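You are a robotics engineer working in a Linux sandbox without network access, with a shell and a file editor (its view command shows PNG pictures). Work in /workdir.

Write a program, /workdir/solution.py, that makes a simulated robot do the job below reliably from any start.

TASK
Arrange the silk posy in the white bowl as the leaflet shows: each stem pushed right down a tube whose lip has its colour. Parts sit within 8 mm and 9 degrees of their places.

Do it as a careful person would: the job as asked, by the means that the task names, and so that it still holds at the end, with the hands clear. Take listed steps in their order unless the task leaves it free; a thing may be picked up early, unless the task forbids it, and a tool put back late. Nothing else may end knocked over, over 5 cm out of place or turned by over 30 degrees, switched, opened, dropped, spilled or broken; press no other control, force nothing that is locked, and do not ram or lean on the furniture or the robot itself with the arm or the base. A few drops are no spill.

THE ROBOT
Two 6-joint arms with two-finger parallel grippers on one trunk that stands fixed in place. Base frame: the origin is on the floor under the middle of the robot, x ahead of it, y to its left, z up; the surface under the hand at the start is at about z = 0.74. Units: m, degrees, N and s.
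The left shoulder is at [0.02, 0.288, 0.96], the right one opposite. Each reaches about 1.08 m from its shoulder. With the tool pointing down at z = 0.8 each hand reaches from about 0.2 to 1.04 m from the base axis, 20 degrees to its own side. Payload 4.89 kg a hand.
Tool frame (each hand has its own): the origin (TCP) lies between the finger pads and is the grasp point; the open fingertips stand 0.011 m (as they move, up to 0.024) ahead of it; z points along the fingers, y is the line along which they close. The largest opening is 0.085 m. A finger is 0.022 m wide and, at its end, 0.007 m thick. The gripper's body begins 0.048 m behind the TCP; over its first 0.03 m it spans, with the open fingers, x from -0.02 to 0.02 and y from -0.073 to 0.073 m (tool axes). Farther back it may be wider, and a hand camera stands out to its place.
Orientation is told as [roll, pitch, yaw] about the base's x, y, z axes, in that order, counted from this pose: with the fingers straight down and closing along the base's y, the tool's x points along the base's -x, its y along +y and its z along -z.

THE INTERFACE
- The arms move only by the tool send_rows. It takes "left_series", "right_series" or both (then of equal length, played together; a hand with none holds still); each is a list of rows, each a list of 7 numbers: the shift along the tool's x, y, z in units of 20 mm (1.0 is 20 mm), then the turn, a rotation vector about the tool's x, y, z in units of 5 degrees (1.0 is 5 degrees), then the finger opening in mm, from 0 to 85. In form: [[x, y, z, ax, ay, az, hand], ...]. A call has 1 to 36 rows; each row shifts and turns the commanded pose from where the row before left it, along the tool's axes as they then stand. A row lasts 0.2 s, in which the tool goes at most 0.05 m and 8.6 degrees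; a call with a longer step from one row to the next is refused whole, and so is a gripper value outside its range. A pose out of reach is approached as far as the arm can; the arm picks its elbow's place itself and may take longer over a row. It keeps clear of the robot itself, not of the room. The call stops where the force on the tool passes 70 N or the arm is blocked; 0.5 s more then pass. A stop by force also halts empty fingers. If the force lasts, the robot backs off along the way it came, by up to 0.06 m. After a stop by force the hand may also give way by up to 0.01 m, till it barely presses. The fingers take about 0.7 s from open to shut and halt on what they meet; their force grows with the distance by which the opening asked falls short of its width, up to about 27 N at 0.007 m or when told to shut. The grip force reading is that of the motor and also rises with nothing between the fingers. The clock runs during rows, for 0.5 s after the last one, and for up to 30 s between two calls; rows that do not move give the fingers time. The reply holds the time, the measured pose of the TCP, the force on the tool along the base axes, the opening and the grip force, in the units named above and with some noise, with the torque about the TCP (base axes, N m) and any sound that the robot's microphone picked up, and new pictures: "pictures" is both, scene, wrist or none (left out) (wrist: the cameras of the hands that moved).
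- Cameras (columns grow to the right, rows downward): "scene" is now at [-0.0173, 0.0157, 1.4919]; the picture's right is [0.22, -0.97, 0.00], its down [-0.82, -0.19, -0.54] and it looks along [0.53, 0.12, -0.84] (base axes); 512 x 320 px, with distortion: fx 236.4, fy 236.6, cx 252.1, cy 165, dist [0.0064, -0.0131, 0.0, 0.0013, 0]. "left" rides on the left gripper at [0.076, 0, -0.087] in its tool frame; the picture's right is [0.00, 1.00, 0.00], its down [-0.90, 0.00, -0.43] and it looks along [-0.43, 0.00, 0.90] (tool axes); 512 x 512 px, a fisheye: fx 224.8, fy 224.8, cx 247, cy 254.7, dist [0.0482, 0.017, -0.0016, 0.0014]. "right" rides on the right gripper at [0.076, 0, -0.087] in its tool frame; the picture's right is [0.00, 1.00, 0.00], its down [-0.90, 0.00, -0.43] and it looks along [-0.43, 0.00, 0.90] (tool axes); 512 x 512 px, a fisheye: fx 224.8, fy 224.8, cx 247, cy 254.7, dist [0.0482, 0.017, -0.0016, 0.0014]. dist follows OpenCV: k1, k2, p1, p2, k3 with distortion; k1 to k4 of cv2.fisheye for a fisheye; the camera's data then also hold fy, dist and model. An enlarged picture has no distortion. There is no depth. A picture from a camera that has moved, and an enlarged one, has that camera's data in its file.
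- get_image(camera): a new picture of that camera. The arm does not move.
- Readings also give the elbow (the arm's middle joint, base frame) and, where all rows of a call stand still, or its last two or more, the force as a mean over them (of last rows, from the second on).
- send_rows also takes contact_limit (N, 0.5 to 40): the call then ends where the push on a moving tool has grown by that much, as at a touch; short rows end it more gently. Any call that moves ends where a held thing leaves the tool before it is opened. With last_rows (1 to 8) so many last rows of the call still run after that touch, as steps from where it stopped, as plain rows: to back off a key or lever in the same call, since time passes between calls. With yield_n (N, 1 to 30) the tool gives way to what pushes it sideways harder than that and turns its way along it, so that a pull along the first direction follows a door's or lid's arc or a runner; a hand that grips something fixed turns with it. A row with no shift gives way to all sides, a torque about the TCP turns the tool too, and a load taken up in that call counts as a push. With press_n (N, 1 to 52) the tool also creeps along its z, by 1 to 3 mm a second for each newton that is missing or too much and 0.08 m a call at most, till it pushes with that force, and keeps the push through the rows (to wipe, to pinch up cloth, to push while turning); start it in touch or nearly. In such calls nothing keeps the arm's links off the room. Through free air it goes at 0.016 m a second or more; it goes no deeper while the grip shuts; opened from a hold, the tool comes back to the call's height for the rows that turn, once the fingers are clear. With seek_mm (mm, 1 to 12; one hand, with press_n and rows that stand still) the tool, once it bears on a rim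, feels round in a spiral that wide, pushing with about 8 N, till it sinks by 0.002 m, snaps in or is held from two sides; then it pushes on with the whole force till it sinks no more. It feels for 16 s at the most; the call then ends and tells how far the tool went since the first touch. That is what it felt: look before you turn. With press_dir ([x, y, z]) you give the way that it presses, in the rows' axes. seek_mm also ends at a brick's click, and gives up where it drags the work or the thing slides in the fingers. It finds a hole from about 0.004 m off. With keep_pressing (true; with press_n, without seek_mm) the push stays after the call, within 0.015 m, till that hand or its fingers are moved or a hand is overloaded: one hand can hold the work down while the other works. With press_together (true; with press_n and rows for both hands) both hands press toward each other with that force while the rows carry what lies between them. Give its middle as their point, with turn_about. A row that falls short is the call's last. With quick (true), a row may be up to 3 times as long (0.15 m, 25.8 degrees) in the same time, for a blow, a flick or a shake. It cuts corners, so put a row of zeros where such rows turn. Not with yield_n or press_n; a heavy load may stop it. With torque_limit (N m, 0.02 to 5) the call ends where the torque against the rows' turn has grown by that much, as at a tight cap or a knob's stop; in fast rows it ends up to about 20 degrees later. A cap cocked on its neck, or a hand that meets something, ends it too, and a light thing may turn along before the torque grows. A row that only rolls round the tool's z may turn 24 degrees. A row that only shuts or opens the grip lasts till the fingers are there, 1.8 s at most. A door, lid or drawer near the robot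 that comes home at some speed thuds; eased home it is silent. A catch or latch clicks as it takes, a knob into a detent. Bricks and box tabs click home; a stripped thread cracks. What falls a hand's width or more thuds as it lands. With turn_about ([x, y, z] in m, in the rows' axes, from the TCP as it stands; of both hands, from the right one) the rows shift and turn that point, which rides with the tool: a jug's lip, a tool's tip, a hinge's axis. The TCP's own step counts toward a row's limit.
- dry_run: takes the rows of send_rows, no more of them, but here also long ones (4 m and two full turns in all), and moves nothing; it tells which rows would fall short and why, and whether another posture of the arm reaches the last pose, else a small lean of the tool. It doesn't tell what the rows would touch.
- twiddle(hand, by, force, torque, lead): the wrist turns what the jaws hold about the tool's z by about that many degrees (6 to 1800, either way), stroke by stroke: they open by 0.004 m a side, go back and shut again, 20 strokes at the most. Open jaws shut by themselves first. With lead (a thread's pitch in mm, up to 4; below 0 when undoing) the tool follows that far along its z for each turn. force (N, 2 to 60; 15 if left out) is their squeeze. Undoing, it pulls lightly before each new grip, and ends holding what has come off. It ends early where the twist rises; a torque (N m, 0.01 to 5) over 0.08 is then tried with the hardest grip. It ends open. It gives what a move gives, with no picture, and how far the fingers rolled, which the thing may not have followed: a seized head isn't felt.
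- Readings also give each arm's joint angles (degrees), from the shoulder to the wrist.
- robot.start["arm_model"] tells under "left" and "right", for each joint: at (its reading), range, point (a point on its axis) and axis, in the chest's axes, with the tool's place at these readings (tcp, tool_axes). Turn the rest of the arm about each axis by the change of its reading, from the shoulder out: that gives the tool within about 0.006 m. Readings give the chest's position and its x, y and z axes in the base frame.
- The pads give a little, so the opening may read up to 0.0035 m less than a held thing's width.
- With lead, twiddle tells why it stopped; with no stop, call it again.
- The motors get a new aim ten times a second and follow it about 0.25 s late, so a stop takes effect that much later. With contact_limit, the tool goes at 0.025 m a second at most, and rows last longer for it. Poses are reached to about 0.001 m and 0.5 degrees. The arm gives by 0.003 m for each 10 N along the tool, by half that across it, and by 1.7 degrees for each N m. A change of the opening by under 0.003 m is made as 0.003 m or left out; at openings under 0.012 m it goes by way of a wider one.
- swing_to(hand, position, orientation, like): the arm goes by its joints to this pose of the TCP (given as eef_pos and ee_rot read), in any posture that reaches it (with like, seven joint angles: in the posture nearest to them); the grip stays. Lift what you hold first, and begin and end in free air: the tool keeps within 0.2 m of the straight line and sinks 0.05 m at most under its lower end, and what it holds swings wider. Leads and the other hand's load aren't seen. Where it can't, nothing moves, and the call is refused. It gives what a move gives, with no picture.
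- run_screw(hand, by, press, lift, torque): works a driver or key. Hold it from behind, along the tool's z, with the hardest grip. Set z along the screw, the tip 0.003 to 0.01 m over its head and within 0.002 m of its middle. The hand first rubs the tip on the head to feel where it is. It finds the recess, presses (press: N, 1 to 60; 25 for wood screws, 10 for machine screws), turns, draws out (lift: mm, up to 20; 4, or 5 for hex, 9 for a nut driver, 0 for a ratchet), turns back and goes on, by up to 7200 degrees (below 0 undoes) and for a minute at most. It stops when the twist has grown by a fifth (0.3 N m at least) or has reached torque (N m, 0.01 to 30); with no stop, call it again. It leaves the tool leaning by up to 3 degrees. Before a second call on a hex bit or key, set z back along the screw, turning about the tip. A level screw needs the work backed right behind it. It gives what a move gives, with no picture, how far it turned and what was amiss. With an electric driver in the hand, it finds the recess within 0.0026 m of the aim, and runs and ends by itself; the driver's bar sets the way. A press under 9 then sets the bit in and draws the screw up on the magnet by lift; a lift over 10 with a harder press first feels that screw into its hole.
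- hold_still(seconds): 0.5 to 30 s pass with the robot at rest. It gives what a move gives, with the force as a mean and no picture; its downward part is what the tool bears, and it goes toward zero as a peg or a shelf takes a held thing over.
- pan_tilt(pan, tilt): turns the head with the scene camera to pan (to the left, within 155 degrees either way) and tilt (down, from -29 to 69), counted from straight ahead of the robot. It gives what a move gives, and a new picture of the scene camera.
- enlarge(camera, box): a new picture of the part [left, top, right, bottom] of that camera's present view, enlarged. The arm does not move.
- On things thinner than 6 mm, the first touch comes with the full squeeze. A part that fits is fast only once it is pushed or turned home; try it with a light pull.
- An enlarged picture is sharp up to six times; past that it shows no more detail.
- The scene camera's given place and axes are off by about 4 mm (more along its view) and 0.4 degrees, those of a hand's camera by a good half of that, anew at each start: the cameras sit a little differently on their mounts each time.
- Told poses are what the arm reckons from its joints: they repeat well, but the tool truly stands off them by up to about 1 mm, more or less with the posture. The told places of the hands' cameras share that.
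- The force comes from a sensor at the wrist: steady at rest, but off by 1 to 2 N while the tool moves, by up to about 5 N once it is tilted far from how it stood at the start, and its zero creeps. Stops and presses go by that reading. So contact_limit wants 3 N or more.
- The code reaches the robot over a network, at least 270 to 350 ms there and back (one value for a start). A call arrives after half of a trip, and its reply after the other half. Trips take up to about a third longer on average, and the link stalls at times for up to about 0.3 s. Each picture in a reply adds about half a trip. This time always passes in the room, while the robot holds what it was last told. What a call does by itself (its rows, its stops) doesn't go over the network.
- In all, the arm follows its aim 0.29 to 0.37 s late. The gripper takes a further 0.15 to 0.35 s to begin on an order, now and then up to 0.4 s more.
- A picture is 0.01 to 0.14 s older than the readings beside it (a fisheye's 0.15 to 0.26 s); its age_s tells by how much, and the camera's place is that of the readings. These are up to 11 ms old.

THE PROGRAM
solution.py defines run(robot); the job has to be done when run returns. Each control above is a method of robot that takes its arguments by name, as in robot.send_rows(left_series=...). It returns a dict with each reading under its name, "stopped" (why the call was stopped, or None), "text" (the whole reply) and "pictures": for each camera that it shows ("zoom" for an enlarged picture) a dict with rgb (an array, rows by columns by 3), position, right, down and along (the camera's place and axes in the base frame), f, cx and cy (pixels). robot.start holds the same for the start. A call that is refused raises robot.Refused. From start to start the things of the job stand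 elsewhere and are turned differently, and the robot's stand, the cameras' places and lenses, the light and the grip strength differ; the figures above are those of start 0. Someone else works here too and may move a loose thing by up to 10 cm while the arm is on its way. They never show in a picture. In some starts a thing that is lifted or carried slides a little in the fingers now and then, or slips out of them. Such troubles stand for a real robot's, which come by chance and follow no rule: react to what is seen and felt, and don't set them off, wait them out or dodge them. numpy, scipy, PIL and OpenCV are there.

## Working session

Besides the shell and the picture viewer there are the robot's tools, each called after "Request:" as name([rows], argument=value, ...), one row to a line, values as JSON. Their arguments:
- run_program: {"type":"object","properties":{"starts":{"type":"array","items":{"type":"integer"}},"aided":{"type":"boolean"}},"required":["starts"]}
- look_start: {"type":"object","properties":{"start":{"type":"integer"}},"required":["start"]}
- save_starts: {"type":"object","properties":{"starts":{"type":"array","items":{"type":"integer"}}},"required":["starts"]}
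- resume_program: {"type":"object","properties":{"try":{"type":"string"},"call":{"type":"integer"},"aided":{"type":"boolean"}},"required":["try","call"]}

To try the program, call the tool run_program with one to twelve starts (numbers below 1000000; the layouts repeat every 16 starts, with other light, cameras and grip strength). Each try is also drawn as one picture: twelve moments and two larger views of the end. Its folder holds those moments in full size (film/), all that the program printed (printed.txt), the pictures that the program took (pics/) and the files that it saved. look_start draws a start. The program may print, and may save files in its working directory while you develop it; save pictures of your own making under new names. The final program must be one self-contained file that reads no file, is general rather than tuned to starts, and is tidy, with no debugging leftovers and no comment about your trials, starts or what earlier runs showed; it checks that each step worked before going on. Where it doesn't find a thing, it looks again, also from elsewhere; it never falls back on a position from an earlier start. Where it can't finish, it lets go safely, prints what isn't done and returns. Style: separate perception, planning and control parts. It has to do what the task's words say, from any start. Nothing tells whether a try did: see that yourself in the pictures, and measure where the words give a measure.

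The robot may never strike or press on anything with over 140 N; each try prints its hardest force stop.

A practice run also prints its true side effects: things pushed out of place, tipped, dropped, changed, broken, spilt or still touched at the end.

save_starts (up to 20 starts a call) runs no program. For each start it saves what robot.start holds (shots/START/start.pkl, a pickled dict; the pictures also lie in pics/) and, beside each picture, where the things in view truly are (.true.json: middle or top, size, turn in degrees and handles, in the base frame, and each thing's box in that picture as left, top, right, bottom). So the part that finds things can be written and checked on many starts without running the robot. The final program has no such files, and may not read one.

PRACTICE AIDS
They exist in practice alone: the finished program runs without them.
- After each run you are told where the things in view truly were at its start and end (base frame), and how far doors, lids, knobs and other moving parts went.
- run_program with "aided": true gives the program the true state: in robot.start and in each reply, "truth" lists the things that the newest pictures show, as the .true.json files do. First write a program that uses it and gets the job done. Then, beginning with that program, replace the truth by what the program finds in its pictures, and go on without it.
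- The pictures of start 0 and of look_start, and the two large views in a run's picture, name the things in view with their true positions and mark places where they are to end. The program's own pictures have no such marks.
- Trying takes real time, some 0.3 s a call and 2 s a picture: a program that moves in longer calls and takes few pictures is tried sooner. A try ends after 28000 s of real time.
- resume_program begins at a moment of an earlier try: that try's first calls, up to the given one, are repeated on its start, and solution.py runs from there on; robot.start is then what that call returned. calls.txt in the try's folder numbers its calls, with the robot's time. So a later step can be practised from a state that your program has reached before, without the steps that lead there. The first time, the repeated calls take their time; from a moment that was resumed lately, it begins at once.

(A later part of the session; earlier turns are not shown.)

```bash
cd /workdir && sed -n 331,601p src/c_planning.py
```

```text
def tool_poses(held, stem, rolls=ROLLS):
    """The poses of the tool, rolled about the stem, in which what it holds lies where the stem does."""
    rolled = frame_of(stem) @ pose(turn(UP, rolls[:, None]), np.zeros(3))
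    return rolled @ np.linalg.inv(pose(frame(held.axis, Y), held.tip))


def grip_choices(kind):
    """All holds of a kind of stem, each with its opening and its cost."""
    for slant, spare in product((12, 20, 28, 38, 50, 60, 72, 82, 98, -20, -38, -60, -82, -98), (0.02, 0.009)):
        cost = abs(slant - kind.slant) / 12 + 1.5 * (spare < 0.02) + 3.5 * (kind is LEAF)
        yield head_hold(kind, slant), kind.width + spare, cost
    for depth, gap in product((0.013, 0.016, 0.0185, 0.0205, 0.022), (0.02, 0.014, 0.01)):
        cost = ((depth - 0.013) / 0.008) ** 2 + ((0.02 - gap) / 0.008) ** 2 + 3 * (depth > 0.021)
        if kind is LEAF and depth > 0.018:
            yield setting_hold(kind, depth), gap, cost - 0.4
        for place, slant in product(np.arange(kind.bare - 0.013, 0.008, -0.01), (58, 70, 82, 94, 106, -58, -70, -82, -94, -106)):
            if (kind.head - place) * np.sin(np.radians(abs(slant))) > kind.width / 2 + 0.012:
                in_the_way = abs(slant) < 80 and not (slant == 70 and kind.head - place > 0.058)
                handy = ((place - kind.head + 0.06) / 0.025) ** 2 + 0.4 * (slant < 0) + 2.5 * in_the_way
                total = cost + (3 + 0.3 * handy if kind is LEAF else handy)
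                for aside in (0, 0.0015, -0.0015) if gap == 0.01 and abs(slant) == 82 else (0,):
                    yield hold(kind, place, slant, depth, aside), gap, total + 1000 * abs(aside)
    for place, slant in product((0.025, 0.045), (128, 140, -128, -140)):
        yield hold(kind, place, slant, 0.013), 0.02, 3.5


@cache
def grip_table(kind):
    """The tool's poses in a stem's own axes for all holds and rolls, with their openings and costs."""
    stem = Stem(kind, np.zeros(3), X)
    holds, gaps, costs = zip(*grip_choices(kind))
    poses = np.linalg.inv(frame_of(stem)) @ np.vstack([tool_poses(held, stem) for held in holds])
    return poses, np.repeat(gaps, len(ROLLS)), np.repeat(costs, len(ROLLS))


def near_edge(scene, points):
    """How near each point is to the edge of the table, from 0 to 1."""
    return ramp(CELL * ndimage.distance_transform_edt(scene.table)[cell_of(points)], 0.07, 0)


def cost_of_coming(arm, poses, gap, fixed, loose):
    """The cost of all that the arm comes near to as it comes on to those poses."""
    firm, soft = fixed.room_for_arm(arm, poses, gap, APPROACH), loose.room_for_hand(poses, gap, APPROACH)
    return crowding(firm, 0.0005, 0.0035) + 800 * np.maximum(0.003 - soft, 0)


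def cost_of_leaving(grip, steps, fixed, loose):
    """The cost of all that the hand and the stem rub against as they leave in those steps."""
    centres, radii = grip.stem.spheres()
    shifts = steps[:, None] * grip.away
    poses, total = shifted(grip.pose, shifts), 0
    for obstacles, weight in ((fixed, 2500), (loose, 1200)):
        for room in (obstacles.room_for_spheres(centres + shifts[:, None], radii), obstacles.room_for_hand(poses, grip.gap)):
            total += weight * max(min(room[0], 0.003) - room.min() - 0.0005, 0)
    return total + (np.inf if grip.arm.kinematics.slack(poses[-1]) < -2 else 0)


def best_of(grips, steps, fixed, loose):
    """The grip that costs least with its way out, or None."""
    index, cost = cheapest(np.array([grip.cost for grip in grips]),
                           lambda part: [cost_of_leaving(grips[i], steps, fixed, loose) for i in part], 1)
    return None if index is None else replace(grips[index], cost=cost)


def plan_lift(arm, stem, fixed, loose):
    """The best way to take hold of a stem and to lift it, so that it stays over the table; or None."""
    poses, gaps, costs = grip_table(stem.kind)
    poses = frame_of(stem) @ poses
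    lowest = (poses[:, 2, 3] + FINGERTIP * poses[:, 2, 2] - 0.011 * np.abs(poses[:, 2, 0])
              - (gaps / 2 + 0.007) * np.abs(poses[:, 2, 1]))
    keep = (tilt(poses) < 55) & (lowest > TABLE + 0.0005)
    poses, gaps = poses[keep], gaps[keep]
    costs = costs[keep] + arm.kinematics.strain(poses) + (tilt(poses) / 45) ** 2
    costs[arm.kinematics.slack(backed(poses, APPROACH)) < 0] = np.inf

    def surcharge(part):
        result = np.zeros(len(part))
        for gap in set(gaps[part]):
            result[gaps[part] == gap] = cost_of_coming(arm, poses[part][gaps[part] == gap], gap, fixed, loose)
        return result

    index, cost = cheapest(costs, surcharge)
    if index is None:
        return None
    ways = np.array([stem.axis] if stem.is_upright else [UP] + [
        unit(UP + slope * heading(bearing)) for slope in (0.45, 1.1) for bearing in range(0, 360, 30)])
    risks = near_edge(fixed.scene, stem.head + LIFT * ways)
    costs = cost + angle_between(ways, ways[0]) / 40 + 1.5 * (risks - risks.min())
    grips = [Grip(arm, stem, poses[index], gaps[index], *choice) for choice in zip(costs, ways)]
    return best_of(grips, np.append(np.arange(0, 0.03, 0.003), np.linspace(0.03, LIFT, 12)), fixed, loose)


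def plan_push(arm, stem, fixed, loose):
    """The best way for the shut fingers to come down beyond a stem's head and to push it along, or None."""
    veer, lean, aside, side = grid(np.arange(-30, 31, 10), np.arange(-45, 46, 15), [0, 0.007, -0.007], [1, -1]).reshape(-1, 4).T
    ways, end, gap = turn(UP, veer[:, None]) @ unit(stem.axis * [-1, -1, 0]), stem.ends[1], 0.004
    fingertips = end - UP * min(0.008, end[2] - TABLE - 0.006) - 0.018 * ways + aside[:, None] * np.cross(UP, ways)
    poses = backed(pose(turn(ways, lean[:, None]) @ frame(-UP, side[:, None] * ways), fingertips), FINGERTIP)
    centres, radii = stem.spheres()
    freed = fixed.room_for_spheres(centres + PUSH * ways[:, None], radii, table=False)
    costs = (AWKWARD + np.abs(veer) / 40 + 150 * np.abs(aside) + 2 * ramp(freed, 0.03, 0) + arm.kinematics.strain(poses)
             + 10 * near_edge(fixed.scene, stem.head + PUSH * ways) ** 2 + cost_of_coming(arm, poses, gap, fixed, loose))
    grips = [Grip(arm, stem, start, gap, cost, way, True) for start, cost, way in zip(poses, costs, ways)]
    return best_of(grips, np.linspace(0, PUSH, 13), fixed, loose)


def cost_of(grip):
    return grip.cost if grip else np.inf


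def plan_grip(arm, stem, scene, neighbours, tubes=()):
    """The best grip of a loose stem among its neighbours, once those tubes are filled too; or None."""
    fixed = Obstacles(scene, scene.posy(tubes) + [other for other in neighbours if other.is_upright], parked_mate(arm))
    loose = Obstacles(scene, neighbours, solid=False)
    grip = plan_lift(arm, stem, fixed, loose)
    if cost_of(grip) > AWKWARD and not stem.is_upright:
        return min(grip, plan_push(arm, stem, fixed, loose), key=cost_of)
    return grip


def plan_job(arms, scene):
    """The grip of the stem that is to be taken next, or None. That is one of the kind whose turn it
    is, unless another one has to be put in a safer place or out of the way first."""
    def best_grip(stem, alone=False, tubes=()):
        neighbours = [] if alone else [other for other in scene.loose if other is not stem]
        grips = [grip for arm in arms if (grip := plan_grip(arm, stem, scene, neighbours, tubes))]
        for grip in grips:
            keeps_it = kind is LEAF or is_ready(stem.moved(np.linalg.inv(grip.pose)))
            grip.cost += 3 * (stem.kind is kind and (grip.arm if keeps_it else grip.arm.mate) not in able)
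        return min(grips, key=lambda grip: grip.cost + length(stem.head - grip.arm.kinematics.base), default=None)

    def may_roll_off(stem):
        either_side = stem.head + np.outer([0.012, -0.012], np.cross(UP, stem.axis))
        return scene.table[cell_of(either_side)].sum() == 1 and cost_of(best_grip(stem)) < AWKWARD

    def gets_shut_in(stem):
        if length(stem.at(np.linspace(0, stem.kind.length, 5))[:, :2] - scene.bowl.centre[:2]).min() > 0.19:
            return False
        later = cost_of(best_grip(stem, True, scene.free_tubes(kind)))
        return later > AWKWARD and later > cost_of(best_grip(stem, True)) + 1.5

    def apart(a, b):
        return length(a.spheres()[0][:, None] - b.spheres()[0]).min()

    kind = scene.next_kind()
    able = [arm for arm in arms if plan_insertion(arm, setting_hold(kind), scene)]
    wanted = ([stem for stem in scene.loose if may_roll_off(stem)] or [stem for stem in scene.loose if gets_shut_in(stem)]
              or [stem for stem in scene.loose if stem.kind is kind])
    best = min(map(best_grip, wanted), key=cost_of, default=None)
    if cost_of(best) > AWKWARD:
        hemmed = [stem for stem in wanted if cost_of(best_grip(stem, True)) < cost_of(best) - 2]
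        for stem, other in sorted(product(hemmed, scene.loose), key=lambda pair: apart(*pair)):
            if other not in wanted and apart(stem, other) < 0.1 and cost_of(grip := best_grip(other)) < cost_of(best) - 2:
                return grip
    return best


# ----- handing over, putting in and putting down -----------------------------

def over_bowl(start, ends, scene):
    """The share of each straight way from which a stem could fall on to the bowl."""
    return ramp(length((np.linspace(start, ends, 8) - scene.bowl.centre)[..., :2]), 0.2, 0.1).mean(0)


def plan_meeting(holder, scene):
    """Poses in which the holder shows its stem and the other hand looks at it from the side, or None.
    From there that hand can take the head, if the stem is to be handed over."""
    helper, held, kind = holder.mate, holder.held, holder.held.kind
    side = np.sign((holder if is_by_head(held) else helper).kinematics.base[1])
    view = hold(kind, kind.head - 0.06, 90, 0.02) if is_by_head(held) else head_hold(kind, 38)
    now, choices, costs = held.moved(holder.pose).head, [], []
    for x, y, z, lean, quarter in product((0.44, 0.52), np.arange(-0.18, 0.5, 0.06), (0.91, 0.97, 1.03), (35, 50), (90, -90)):
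        head, axis = np.array([x, y, z]), turn(X, -side * lean) @ UP
        stem = Stem(kind, head - axis * kind.head, axis)
        poses = [tool_poses(held, stem), backed(tool_poses(view, stem, ROLLS + quarter), 0.09)]
        if not is_ready(held):
            poses += [backed(poses[0], 0.09), tool_poses(setting_hold(kind), stem, ROLLS + quarter)]
        choices.append(np.stack(poses, 1))
        risk = ramp(length(stem.at(0.06)[:2] - scene.bowl.centre[:2]), 0.24, 0.12) + 2 * over_bowl(now, head, scene)
        far = ramp(max(length(head - arm.kinematics.base) for arm in (holder, helper)), 0.85, 1.05)
        costs.append(np.full(len(ROLLS), 2 * length(head - now) + 5 * z - 3 * x + 3 * risk + 2 * far))
    choices, costs, arms = np.vstack(choices), np.concatenate(costs), [holder, helper] * 2
    for arm, poses in zip(arms, np.swapaxes(choices, 0, 1)):
        costs += arm.kinematics.strain(poses) * 2 / choices.shape[1]
    obstacles = Obstacles(scene, scene.posy() + scene.loose)
    centres, radii = held.spheres()

    def between_arms(choice):
        """The room that the helper has beside the holder's links, and the holder beside the parked helper."""
        links = Obstacles(scene, body=[holder.kinematics.spheres(pose) for pose in choice[::2]], solid=False)
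        return min(links.room_for_arm(helper, choice[1::2], WIDE).min(),
                   Obstacles(scene, body=body_of(holder, choice[0]), solid=False).room_for_arm(helper, choice[1], WIDE),
                   parked.room_for_arm(holder, choice[0], holder.gap))

    def surcharge(part):
        rooms = [obstacles.room_for_arm(arm, poses, WIDE) for arm, poses in zip(arms, np.swapaxes(choices[part], 0, 1))]
        rooms.append(obstacles.room_for_spheres(carried(choices[part, 0], centres), radii))
        return crowding(np.min(rooms, 0), 0.015, 0.04) + crowding(np.array([*map(between_arms, choices[part])]), 0.008, 0.025)

    parked = Obstacles(scene, body=parked_mate(holder), solid=False)
    index, _ = cheapest(costs, surcharge, 20)
    return None if index is None else choices[index, :2]


def plan_take(giver, scene):
    """The other hand's grip on the head of the stem that the giver holds by the stick, or None."""
    taker, stem = giver.mate, giver.held.moved(giver.pose)
    kind, gap = stem.kind, stem.kind.width + 0.022
    poses = tool_poses(setting_hold(kind), stem)
    costs = (taker.kinematics.strain(poses) + taker.kinematics.strain(backed(poses, APPROACH))
             + (angle_between(poses[:, :3, 1], taker.pose[:3, 1]) / 30) ** 2)
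    obstacles = Obstacles(scene, scene.posy() + scene.loose, body_of(giver, giver.pose))

    def surcharge(part):
        rooms = [obstacles.room_for_arm(taker, poses[part], opening, APPROACH) for opening in (gap, kind.width)]
        return crowding(np.min(rooms, 0), 0.001, 0.006)

    index, _ = cheapest(costs, surcharge)
    return None if index is None else Grip(taker, stem, poses[index], gap)


def plan_insertion(arm, held, scene):
    """A free tube for a stem that is held like that, and the tool's roll about it there; or None.
    The tubes that are farthest from the other arm come first."""
    kind = held.kind
    obstacles, rolls, options = Obstacles(scene, scene.posy() + scene.loose, parked_mate(arm)), np.arange(0, 360, 5), []
    for tube in scene.free_tubes(kind):
        seated = scene.bowl.seated(tube)
        poses = tool_poses(held, seated, rolls)
        above = shifted(poses, seated.axis * (TUBE_DEPTH + HOVER))
        ends = [poses, above, shifted(above, UP * 0.04), backed(poses, APPROACH)]
        room = np.minimum(obstacles.room_for_arm(arm, poses, width_held(held) + RELEASE, APPROACH),
                          obstacles.room_for_arm(arm, above, width_held(held)))
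        wraps = np.ptp([arm.kinematics.joints(end)[:, 5] for end in ends], axis=0) > 90
        lip = scene.bowl.tube(tube)[0]
        sight = np.linspace(lip, carried(above, CAMERA_PLACE[None])[:, 0], 25, axis=1)[:, 4:]
        costs = (np.max([arm.kinematics.strain(end) for end in ends], 0) + crowding(room, 0.001, 0.008)
                 + (obstacles.room_for_spheres(sight, np.zeros(1)) < 0.002) - 12 * length(lip - arm.mate.kinematics.base))
        options += [(cost, tube, roll) for cost, roll in zip(costs[~wraps], rolls[~wraps]) if np.isfinite(cost)]
    return min(options)[1:] if options else None


def plan_put_down(arm, scene):
    """A pose in which the held stem lies at a free place of the table, or None."""
    held, kind = arm.held, arm.held.kind
    inside = ndimage.binary_erosion(scene.table, iterations=12)
    heads = np.repeat(CELLS[::8, ::8][inside[::8, ::8]], 12, 0) + UP * kind.width / 2
    rise = (kind.width / 2 - STICK_RADIUS) / kind.head
    axes = unit(heading(np.arange(len(heads)) * 30.0) + UP * rise)
    line = heads[:, None] - axes[:, None] * np.linspace(0, kind.head, 5)[:, None]
    now = held.moved(arm.pose).head
    costs = (3 * length(heads - now) + 3 * ramp(np.abs(heads[:, 1]), 0.3, 0.5) + 6 * over_bowl(now, heads, scene)
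             + crowding(length(line - scene.bowl.centre).min(1), 0.17, 0.24)
             + np.where(inside[cell_of(line)].all(1), 0, np.inf))
    obstacles, chosen = Obstacles(scene, scene.posy(range(len(TUBES))) + scene.loose, parked_mate(arm)), {}

    def surcharge(part):
        total = crowding(obstacles.room_for_spheres(line[part], np.zeros(1), table=False), 0.03, 0.07)
        for i, index in enumerate(part):
            if np.isfinite(total[i]):
                poses = tool_poses(held, Stem(kind, line[index, -1], axes[index]))
                poses = poses[tilt(poses) < tilt(poses).min() + 12]
                fingertips = carried(poses, hand_points(arm.gap + RELEASE))[..., 2].min(1)
                poses = shifted(poses, UP * np.maximum(TABLE + 0.004 - fingertips, 0.003)[:, None])
                cost = (arm.kinematics.strain(poses) + arm.kinematics.strain(shifted(poses, UP * APPROACH))
                        + crowding(obstacles.room_for_arm(arm, poses, arm.gap + RELEASE, APPROACH), 0.002, 0.004))
                total[i] += cost.min()
                chosen[index] = poses[cost.argmin()]
        return total

    return chosen.get(cheapest(costs, surcharge)[0])
```

```bash
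cd /workdir && cat src/d_control.py
```

```text
# =============================================================================
# Control
# =============================================================================

PATIENCE = 8                                 # after so many setbacks in a row, a kind of stem is given up
AIMS = (0, 0.002, -0.002, 0, 0.003, -0.003)  # how far beside a tube's middle a stem is aimed, miss by miss
IMAGE_CIRCLE = 266                           # a fisheye's picture can be enlarged up to this radius, in pixels


class Trouble(Exception):
    """A step has not gone as planned."""


class Arm:
    """One arm with its hand and its camera."""

    def __init__(self, robot, side):
        self.robot, self.side, self.camera = robot, side, Camera()
        self.kinematics = Kinematics(robot.start["arm_model"][side], np.array(robot.start["chest position"]))
        self.lens = {key: robot.start["pictures"][side][key] for key in ("f", "cx", "cy")}
        self.rest = pose(frame(-UP, -X), [0.42, 0.62 if side == "left" else -0.5, 1.08])
        self.mate = None    # the other arm
        self.asked = WIDE   # the opening that the fingers are told
        self.held = None    # the stem in the hand, in the tool's axes
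        self.noted = None   # the opening at which that was measured
        self.read(robot.start)

    def read(self, reply):
        turned = Rotation.from_euler("xyz", reply[self.side + "_ee_rot"], degrees=True).as_matrix()
        self.pose = pose(turned @ frame(-UP, -X), np.array(reply[self.side + "_eef_pos"]))
        self.opening, self.force = reply[self.side + "_finger_gap"], np.array(reply[self.side + "_contact_force"])

    @property
    def gap(self):
        return round(self.asked or self.opening, 3)

    @property
    def load(self):
        """The held stem in the base frame."""
        return self.held.moved(self.pose)

    @property
    def knows_hold(self):
        """Whether the hold is as it was measured. The fingers move a little when a stem slides in them."""
        return self.noted is not None and abs(self.opening - self.noted) < 0.00015

    def distance_to(self, goal):
        return length(goal[:3, 3] - self.pose[:3, 3])

    def send(self, rows, **options):
        """Plays the rows, and tells whether they were stopped."""
        rows = [[*map(float, row), 1000.0 * self.asked] for row in rows]
        for start in range(0, len(rows), 36):
            try:
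                reply = self.robot.send_rows(**{self.side + "_series": rows[start:start + 36]}, **options)
            except self.robot.Refused as refusal:
                raise Trouble(f"a move of the {self.side} hand was refused: {refusal}") from refusal
            self.read(reply)
            if reply["stopped"]:
                return True
        return False

    def follow(self, poses, **options):
        steps = np.linalg.inv(poses[:-1]) @ poses[1:]
        rows = np.hstack([steps[:, :3, 3] / 0.02, Rotation.from_matrix(steps[:, :3, :3]).as_rotvec(degrees=True) / 5])
        stopped = self.send([*rows, np.zeros(6)], **options)
        if self.held and stopped:
            self.send(np.zeros((2, 6)))
        if self.held and self.opening < 0.002:
            name, self.held = self.held.kind.name, None
            raise Trouble(f"the {name} has slipped out of the {self.side} hand")
        return stopped

    def move(self, goal, stride=0.04):
        """Goes straight to the goal through free air."""
        for _ in range(2):
            if self.follow(self.kinematics.between(self.pose, goal, stride)):
                break
            if self.distance_to(goal) < 0.004:
                return
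        self.kinematics.failures.append(goal)
        raise Trouble(f"the {self.side} hand has not reached its goal")

    def touches(self, goal, stride=0.004, force=5):
        """Goes straight towards the goal, and tells whether something has stopped it."""
        return self.follow(self.kinematics.between(self.pose, goal, stride), contact_limit=force)

    def settle(self):
        """Waits till both arms are at rest, and reads them."""
        reply = self.robot.hold_still(seconds=0.5)
        self.read(reply)
        self.mate.read(reply)

    def weigh(self):
        """The downward force on the hand at rest."""
        self.settle()
        return -self.force[2]

    def set_fingers(self, gap):
        self.asked, self.noted = min(gap, WIDE), None
        self.send(np.zeros((3, 6)))

    def let_go(self, gap):
        self.held = None
        self.set_fingers(gap)

    def picture(self, points):
        """An enlarged picture of the part of the camera's view that holds the points."""
        rays, centre = unit(within(self.pose, points) - CAMERA_PLACE) @ CAMERA_AXES, np.array([self.lens["cx"], self.lens["cy"]])
        pixels = centre + unit(rays[:, :2]) * np.arccos(rays[:, 2:]) * self.lens["f"]
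        half = np.clip(np.ptp(pixels, axis=0).max() / 2 + 8, 60, 130)
        offset = np.clip((pixels.min(0) + pixels.max(0)) / 2, half + 1, 511 - half) - centre
        shrink = min(1, IMAGE_CIRCLE / length(np.abs(offset) + half))
        box = [int(edge) for corner in (offset - half, offset + half) for edge in centre + shrink * corner]
        return self.robot.enlarge(camera=self.side, box=box)["pictures"]["zoom"]


def around(points, margin):
    """The points together with a margin to all sides."""
    return (np.atleast_2d(points)[:, None] + margin * np.vstack([np.eye(3), -np.eye(3)])).reshape(-1, 3)


class Florist:
    """Does the job, stem by stem."""

    def __init__(self, robot):
        self.arms = left, right = Arm(robot, "left"), Arm(robot, "right")
        left.mate, right.mate = right, left
        self.scene, self.calibrated = Scene(), False
        self.standpoints = cycle([(0, 0, 0), (-0.03, 0.06, 20), (0.02, -0.06, -20)])

    # ----- getting about -----

    def obstacles(self, arm, but=None):
        stems = self.scene.posy() + [stem for stem in self.scene.loose if stem is not but]
        return Obstacles(self.scene, stems + ([arm.mate.load] if arm.mate.held else []), body_of(arm.mate, arm.mate.pose))

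    def travel(self, arm, goal, gap=None):
        """Goes to the goal round all that is known. From a tight spot an empty hand first draws back."""
        obstacles = self.obstacles(arm)
        if not arm.held and obstacles.room_for_hand(arm.pose, gap or arm.gap) < 0.003:
            arm.touches(backed(arm.pose, APPROACH), 0.01)
        arm.asked = gap or arm.asked
        way = plan_way(arm, goal, obstacles)
        if way is None:
            raise Trouble(f"there is no free way for the {arm.side} hand")
        for corner in way:
            arm.move(corner)

    def park(self, arm):
        if arm.distance_to(arm.rest) > 0.01:
            self.travel(arm, arm.rest)

    # ----- looking -----

    def look(self, arm, points):
        view = View(arm.picture(points), arm.camera)
        for each in self.arms:
            view.cover_with_hand(each.pose, each.opening)
        view.cover_with_heads(self.scene.posy())
        return view

    def look_from(self, arm, viewpoints, points):
        """Views of the points from those of the viewpoints that the arm gets to."""
        views = []
        for viewpoint in viewpoints:
            with suppress(Trouble):
                self.travel(arm, viewpoint, WIDE)
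                views.append(self.look(arm, points))
        return views

    def look_closely(self, arm, stem):
        self.park(arm.mate)
        return self.look_from(arm, plan_looks(arm, stem, self.obstacles(arm, but=stem)), around(stem.ends, 0.035))

    def survey(self):
        """Views of the whole table from above, each time from somewhat different places."""
        views, (ahead, aside, yaw) = [], next(self.standpoints)
        for arm, rows in zip(self.arms, ((0.62, 0.44, 0.26), (-0.28, -0.1, 0.08))):
            self.park(arm.mate)
            pictures = []
            for x, y in [(0.42, y) for y in rows] + [(0.62, y) for y in rows[::-1]]:
                below, forward = np.array([x + ahead, y + aside, TABLE]), heading(yaw)
                self.travel(arm, pose(frame(-UP, -forward), below + forward * CAMERA_PLACE[0] + 0.32 * UP), WIDE)
                pictures.append(arm.picture(below + np.outer([-0.19, 0.22], forward)))
            if not arm.camera.cast.any():
                arm.camera.cast = colour_cast(pictures)
            views += [View(picture, arm.camera) for picture in pictures]
        return views

    def calibrate(self):
        """Learns how the cameras sit on the hands, from the lips of the empty bowl."""
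        views, middle = [], self.scene.bowl.centre + 0.07 * UP
        for arm, side in zip(self.arms[::-1], (-1, 1)):
            self.park(arm.mate)
            for yaw, pitch, distance in ((0, 0, 0.26), (-100 * side, 0, 0.19), (70 * side, 0, 0.19), (0, -20, 0.19)):
                axes = turn(UP, yaw) @ turn(Y, pitch) @ frame(-UP, -X)
                goal = pose(axes, middle - axes @ (distance * unit([-0.2, 0, 1]) + CAMERA_PLACE))
                if arm.kinematics.slack(goal) > 0 and self.obstacles(arm).room_for_arm(arm, goal, WIDE) > 0.015:
                    views += self.look_from(arm, [goal], around(middle, 0.085))
        bowl = calibrate(views, [arm.camera for arm in self.arms], self.scene.bowl)
        if bowl is None:
            raise Trouble("the lips in the bowl do not show")
        self.scene.bowl, self.calibrated = bowl, True

    def take_stock(self):
        """Finds everything on the table anew."""
        scene, views = self.scene, self.survey()
        rough = search_bowl(views)
        if scene.bowl:
            rough.yaw += 90 * round((scene.bowl.yaw - rough.yaw) / 90)
        scene.bowl, scene.leaflet = rough, find_leaflet(views)
        if not self.calibrated:
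            self.calibrate()
        for view in views:
            view.remount()
            view.cover_with_heads(scene.posy())
        scene.bowl = refine_bowl(views, scene.bowl) or scene.bowl
        scene.table, scene.leaflet, scene.blocks = find_table(views), find_leaflet(views), find_blocks(views)
        scene.clutter = find_clutter(views, scene)
        found = find_stems(views, scene, ndimage.binary_dilation(scene.table, iterations=12))
        scene.loose = [stem for kind in KINDS
                       for stem in [s for s in found if s.kind is kind][:len(scene.free_tubes(kind))]]

    def inspect(self, arm, stem):
        """Measures a loose stem and its neighbours from close by."""
        views = self.look_closely(arm, stem)
        for each in self.scene.loose:
            if each is stem or sum(view.shows(each.at(np.array([0, each.kind.head]))).all() for view in views) >= 2:
                seen = measure_stem(views, each, self.scene) if len(views) >= 2 else None
                if seen:
                    each.tip, each.axis = seen.tip, seen.axis
                elif each is stem:
                    raise Trouble(f"the {stem.kind.name} is no longer where it was")

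    def measure_hold(self, holder):
        """Measures with both cameras how the stem sits in the holder's hand, if it shows in this pose."""
        holder.settle()
        stem = holder.load
        views = [self.look(arm, around(stem.at(np.array([0, stem.kind.head])), 0.02)) for arm in self.arms]
        if seen := measure_held(views, stem):
            holder.held, holder.noted = seen.moved(np.linalg.inv(holder.pose)), holder.opening
        else:
            holder.noted = None
            holder.kinematics.failures.append(holder.pose)

    def review(self, arm, tubes, views):
        """Takes those tubes off the filled ones whose stems show neither in the views nor on a closer look."""
        for tube in sorted(tubes):
            stem = self.scene.bowl.seated(tube)
            if not is_seated(views, stem) and not is_seated(self.look_closely(arm, stem), stem):
                self.scene.filled.remove(tube)
        if not self.scene.filled >= tubes:
            raise Trouble("a stem does not stand in its tube")

    def review_posy(self):
        arm = min(self.arms, key=lambda arm: length(self.scene.bowl.centre - arm.kinematics.base))
        self.park(arm.mate)
        views = self.look_from(arm, plan_round(arm, self.scene), around(self.scene.bowl.centre + 0.14 * UP, 0.13))
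        self.scene.bowl = refine_bowl(views, self.scene.bowl) or self.scene.bowl
        self.review(arm, set(self.scene.filled), views)

    # ----- handling a stem -----

    def choose_grip(self):
        """The next grip, planned on a close look at its stem."""
        scene, inspected = self.scene, []
        while grip := plan_job(self.arms, scene):
            if grip.stem in inspected:
                return grip
            with self.attempt(grip):
                self.inspect(grip.arm, grip.stem)
            inspected.append(grip.stem)
            closer = plan_grip(grip.arm, grip.stem, scene, [stem for stem in scene.loose if stem is not grip.stem])
            if cost_of(closer) < min(grip.cost + 2, AWKWARD):
                return closer
        raise Trouble(f"no {scene.next_kind().name} is to be had")

    @contextmanager
    def attempt(self, grip):
        """Keeps a grip in mind if it leads to trouble, so that another one is preferred next time."""
        try:
            yield
        except Trouble:
            grip.arm.kinematics.failures.append(grip.pose)
            raise

    def reach(self, grip):
        """Brings the hand near to a grip, from where it comes straight on."""
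        self.travel(grip.arm, backed(grip.pose, APPROACH), grip.gap)
        grip.arm.move(backed(grip.pose, 0.045))

    def grip(self, grip):
        """Comes on and closes the hand on a stem. False, with the hand drawn back, if it has not got it."""
        arm = grip.arm
        if not arm.touches(grip.pose) or arm.distance_to(grip.pose) < 0.003:
            held = grip.stem.moved(np.linalg.inv(arm.pose))
            arm.set_fingers(0)
            if (0.45 if is_by_head(held) else 0.8) * width_held(held) < arm.opening < width_held(held) + 0.004:
                arm.held = held
                return True
            arm.set_fingers(max(grip.gap, arm.opening + 0.006))
        arm.move(backed(grip.pose, APPROACH), 0.015)
        return False

    def pick(self, grip):
        """Takes a loose stem up. One that sticks, and would take its block along, is put back."""
        arm, name = grip.arm, grip.stem.kind.name
        self.reach(grip)
        tare = arm.weigh()
        if not self.grip(grip):
            raise Trouble(f"the {arm.side} hand has not got the {name}")
        if arm.touches(shifted(grip.pose, grip.away * 0.03), force=12) or arm.weigh() > tare + 2.5:
            arm.touches(grip.pose, force=12)
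            arm.let_go(grip.gap)
            arm.move(backed(arm.pose, APPROACH), 0.015)
            raise Trouble(f"the {name} does not come free")
        self.scene.loose.remove(grip.stem)
        arm.move(shifted(grip.pose, grip.away * LIFT), 0.025)

    def push(self, grip):
        """Pushes a stem along the table, till it lies more freely."""
        arm, stem = grip.arm, grip.stem
        self.reach(grip)
        if arrived := not arm.touches(grip.pose):
            arm.touches(shifted(grip.pose, grip.away * PUSH), force=4)
            stem.tip = stem.tip + grip.away * max(arm.distance_to(grip.pose) - 0.007, 0)
        arm.move(backed(arm.pose, APPROACH), 0.015)
        if not arrived:
            raise Trouble(f"the {arm.side} hand has not got to the {stem.kind.name}")

    def show(self, holder):
        """Brings the hands together and measures the hold."""
        self.park(holder.mate)
        meeting = plan_meeting(holder, self.scene)
        if meeting is None:
            raise Trouble("there is no room for the hands to meet")
        self.travel(holder, meeting[0])
        self.travel(holder.mate, meeting[1], WIDE)
        self.measure_hold(holder)

    def hand_over(self, giver):
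        """Has the other hand take the stem by its head, and returns the arm that holds it then."""
        grip = plan_take(giver, self.scene)
        if grip is None:
            return giver
        self.reach(grip)
        if not self.grip(grip):
            return giver
        giver.let_go(0.022)
        giver.move(backed(giver.pose, 0.09), 0.02)
        giver.set_fingers(WIDE)
        self.measure_hold(grip.arm)
        return grip.arm

    def insert(self, arm, aside):
        """Pushes the held stem right down a tube, aiming that far beside its middle, and lets go.
        False if it is still in the hand."""
        scene = self.scene
        self.park(arm.mate)
        plan = plan_insertion(arm, arm.held, scene)
        if plan is None:
            raise Trouble(f"the {arm.side} hand cannot bring the {arm.held.kind.name} to a tube")
        tube, roll = plan

        def at_depth(depth):
            seated = scene.bowl.seated(tube)
            home = tool_poses(arm.held, seated, np.array([roll]))[0]
            return shifted(home, seated.axis * (TUBE_DEPTH - depth) + aside * unit(np.cross(home[:3, 1], seated.axis)))

        above = shifted(at_depth(-HOVER), 0.04 * UP)
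        self.travel(arm, above)
        arm.settle()
        if not arm.knows_hold:
            return False
        view = self.look(arm, around(scene.bowl.centre + 0.07 * UP, 0.07))
        view.cover_with_heads([arm.load])
        bowl = refine_bowl([view], scene.bowl)
        if bowl is None:
            raise Trouble("the bowl is no longer where it was")
        scene.bowl = bowl
        if arm.touches(at_depth(-HOVER), 0.005) or not self.push_home(arm, at_depth(0), bowl.seated(tube)):
            arm.move(at_depth(-HOVER), 0.004)
            arm.move(above, 0.015)
            return False
        arm.let_go(arm.opening + RELEASE)
        scene.filled.add(tube)
        arm.move(backed(arm.pose, APPROACH), 0.01)
        self.review(arm, {tube}, [self.look(arm, around(bowl.seated(tube).ends, 0.03))])
        return True

    def push_home(self, arm, aim, seated):
        """Pushes the stem into its tube, in line with that pose, and tells whether it has met the bottom.
        A stick that is held firmly draws the hand into line where it touches, and is pushed on from there."""
        def short_by(tool):
            return (arm.held.moved(tool).tip - seated.tip) @ seated.axis

        def in_line(short):
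            return shifted(aim, seated.axis * (short - short_by(aim)))

        arm.move(in_line(TUBE_DEPTH + 0.005), 0.003)
        short = np.inf
        while arm.knows_hold and (arm.touches(in_line(0.006), 0.002, 7) or arm.touches(in_line(-0.007), 0.001, 5)):
            aim, before, short = arm.pose, short, short_by(arm.pose)
            if short < 0.004:
                return short > -0.0035 and (arm.knows_hold or not is_by_head(arm.held))
            if is_by_head(arm.held) or short > before - 0.002:
                break
        return False

    def lower(self, arm, goal):
        """Lowers the held stem towards the goal till it touches, and lets go."""
        arm.touches(goal, force=4)
        self.scene.loose.append(arm.load)
        arm.let_go(arm.opening + RELEASE)
        arm.move(backed(arm.pose, APPROACH), 0.015)

    def put_down(self, arm):
        """Lays the held stem on a free place of the table."""
        self.park(arm.mate)
        goal = plan_put_down(arm, self.scene)
        if goal is None:
            raise Trouble(f"there is no free place for the {arm.held.kind.name}")
        self.travel(arm, shifted(goal, UP * APPROACH))
        self.lower(arm, goal)

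    def place_next(self):
        """Puts one more stem into the bowl, or else lays one down where it is easier to take."""
        grip = self.choose_grip()
        arm, kind = grip.arm, grip.stem.kind
        with self.attempt(grip):
            self.park(arm.mate)
            if grip.pushes:
                return self.push(grip)
            self.pick(grip)
            misses = 0
            for _ in AIMS:
                if kind is not self.scene.next_kind() or not is_of_use(arm.held):
                    return self.put_down(arm)
                self.show(arm)
                if arm.knows_hold and kind is not LEAF and not is_ready(arm.held):
                    arm = self.hand_over(arm)
                if arm.knows_hold and is_ready(arm.held):
                    if self.insert(arm, AIMS[misses]):
                        return None
                    misses += arm.knows_hold
            raise Trouble(f"the {kind.name} does not go into its tube")

    # ----- the whole job -----

    def free_hands(self):
        for arm in self.arms:
            if arm.held:
                self.put_down(arm)

    def arrange(self):
        """Fills the tubes, as far as it can, and checks the posy. True if that check has come to its end."""
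        scene, in_doubt, setbacks, most = self.scene, True, 0, 0
        while True:
            try:
                if in_doubt:
                    self.free_hands()
                    self.take_stock()
                    in_doubt = False
                if scene.next_kind() is None:
                    self.review_posy()
                    return True
                self.place_next()
            except Trouble as trouble:
                print(f"Looking again: {trouble}.")
                in_doubt = True
            setbacks = 0 if len(scene.filled) > most else setbacks + (1 if in_doubt else 0.5)
            most = max(most, len(scene.filled))
            if setbacks >= PATIENCE:
                if scene.next_kind() is None or not self.calibrated:
                    return False
                scene.given_up.add(scene.next_kind())
                setbacks = 0

    def withdraw(self):
        """Lets go of what is still held, if need be on the spot, and takes the hands away from the table."""
        with suppress(Trouble):
            self.free_hands()
        for arm in self.arms:
            try:
                if arm.held:
                    self.lower(arm, shifted(arm.pose, UP * (TABLE + FINGERTIP - arm.pose[2, 3])))
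                self.park(arm)
            except Trouble as trouble:
                print(f"While withdrawing: {trouble}.")


def run(robot):
    florist = Florist(robot)
    checked = florist.arrange()
    florist.withdraw()
    missing = [f"{len(tubes)} x {kind.name}" for kind in KINDS if (tubes := florist.scene.free_tubes(kind))]
    missing += [] if checked else ["the last check of the posy"]
    print(f"Not done: {', '.join(missing)}." if missing else "The posy is arranged.")
```

```bash
cd /workdir && cp -r src src_v7 && cat ed.py && awk 'length > 120 {print FILENAME": "FNR": "length}' src/*.py
```

```text
import re
A,B,C,D=['/workdir/src/'+x for x in ('a_common.py','b_vision.py','c_planning.py','d_control.py')]
def sub(f,a,b,n=1):
    s=open(f).read(); assert s.count(a)==n,(f,a,s.count(a)); open(f,'w').write(s.replace(a,b))
def between(f,a,b,new):
    s=open(f).read(); i=s.index(a); j=s.index(b,i); open(f,'w').write(s[:i]+new+s[j:])
src/b_vision.py: 366: 123
src/b_vision.py: 421: 127
src/c_planning.py: 26: 121
src/c_planning.py: 42: 124
src/c_planning.py: 47: 123
src/c_planning.py: 95: 124
src/c_planning.py: 150: 128
src/c_planning.py: 346: 129
src/c_planning.py: 383: 125
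src/c_planning.py: 425: 128
src/c_planning.py: 432: 121
src/c_planning.py: 477: 122
src/c_planning.py: 483: 122
src/c_planning.py: 502: 126
src/c_planning.py: 528: 126
src/c_planning.py: 568: 122
src/d_control.py: 111: 129
src/d_control.py: 138: 122
```

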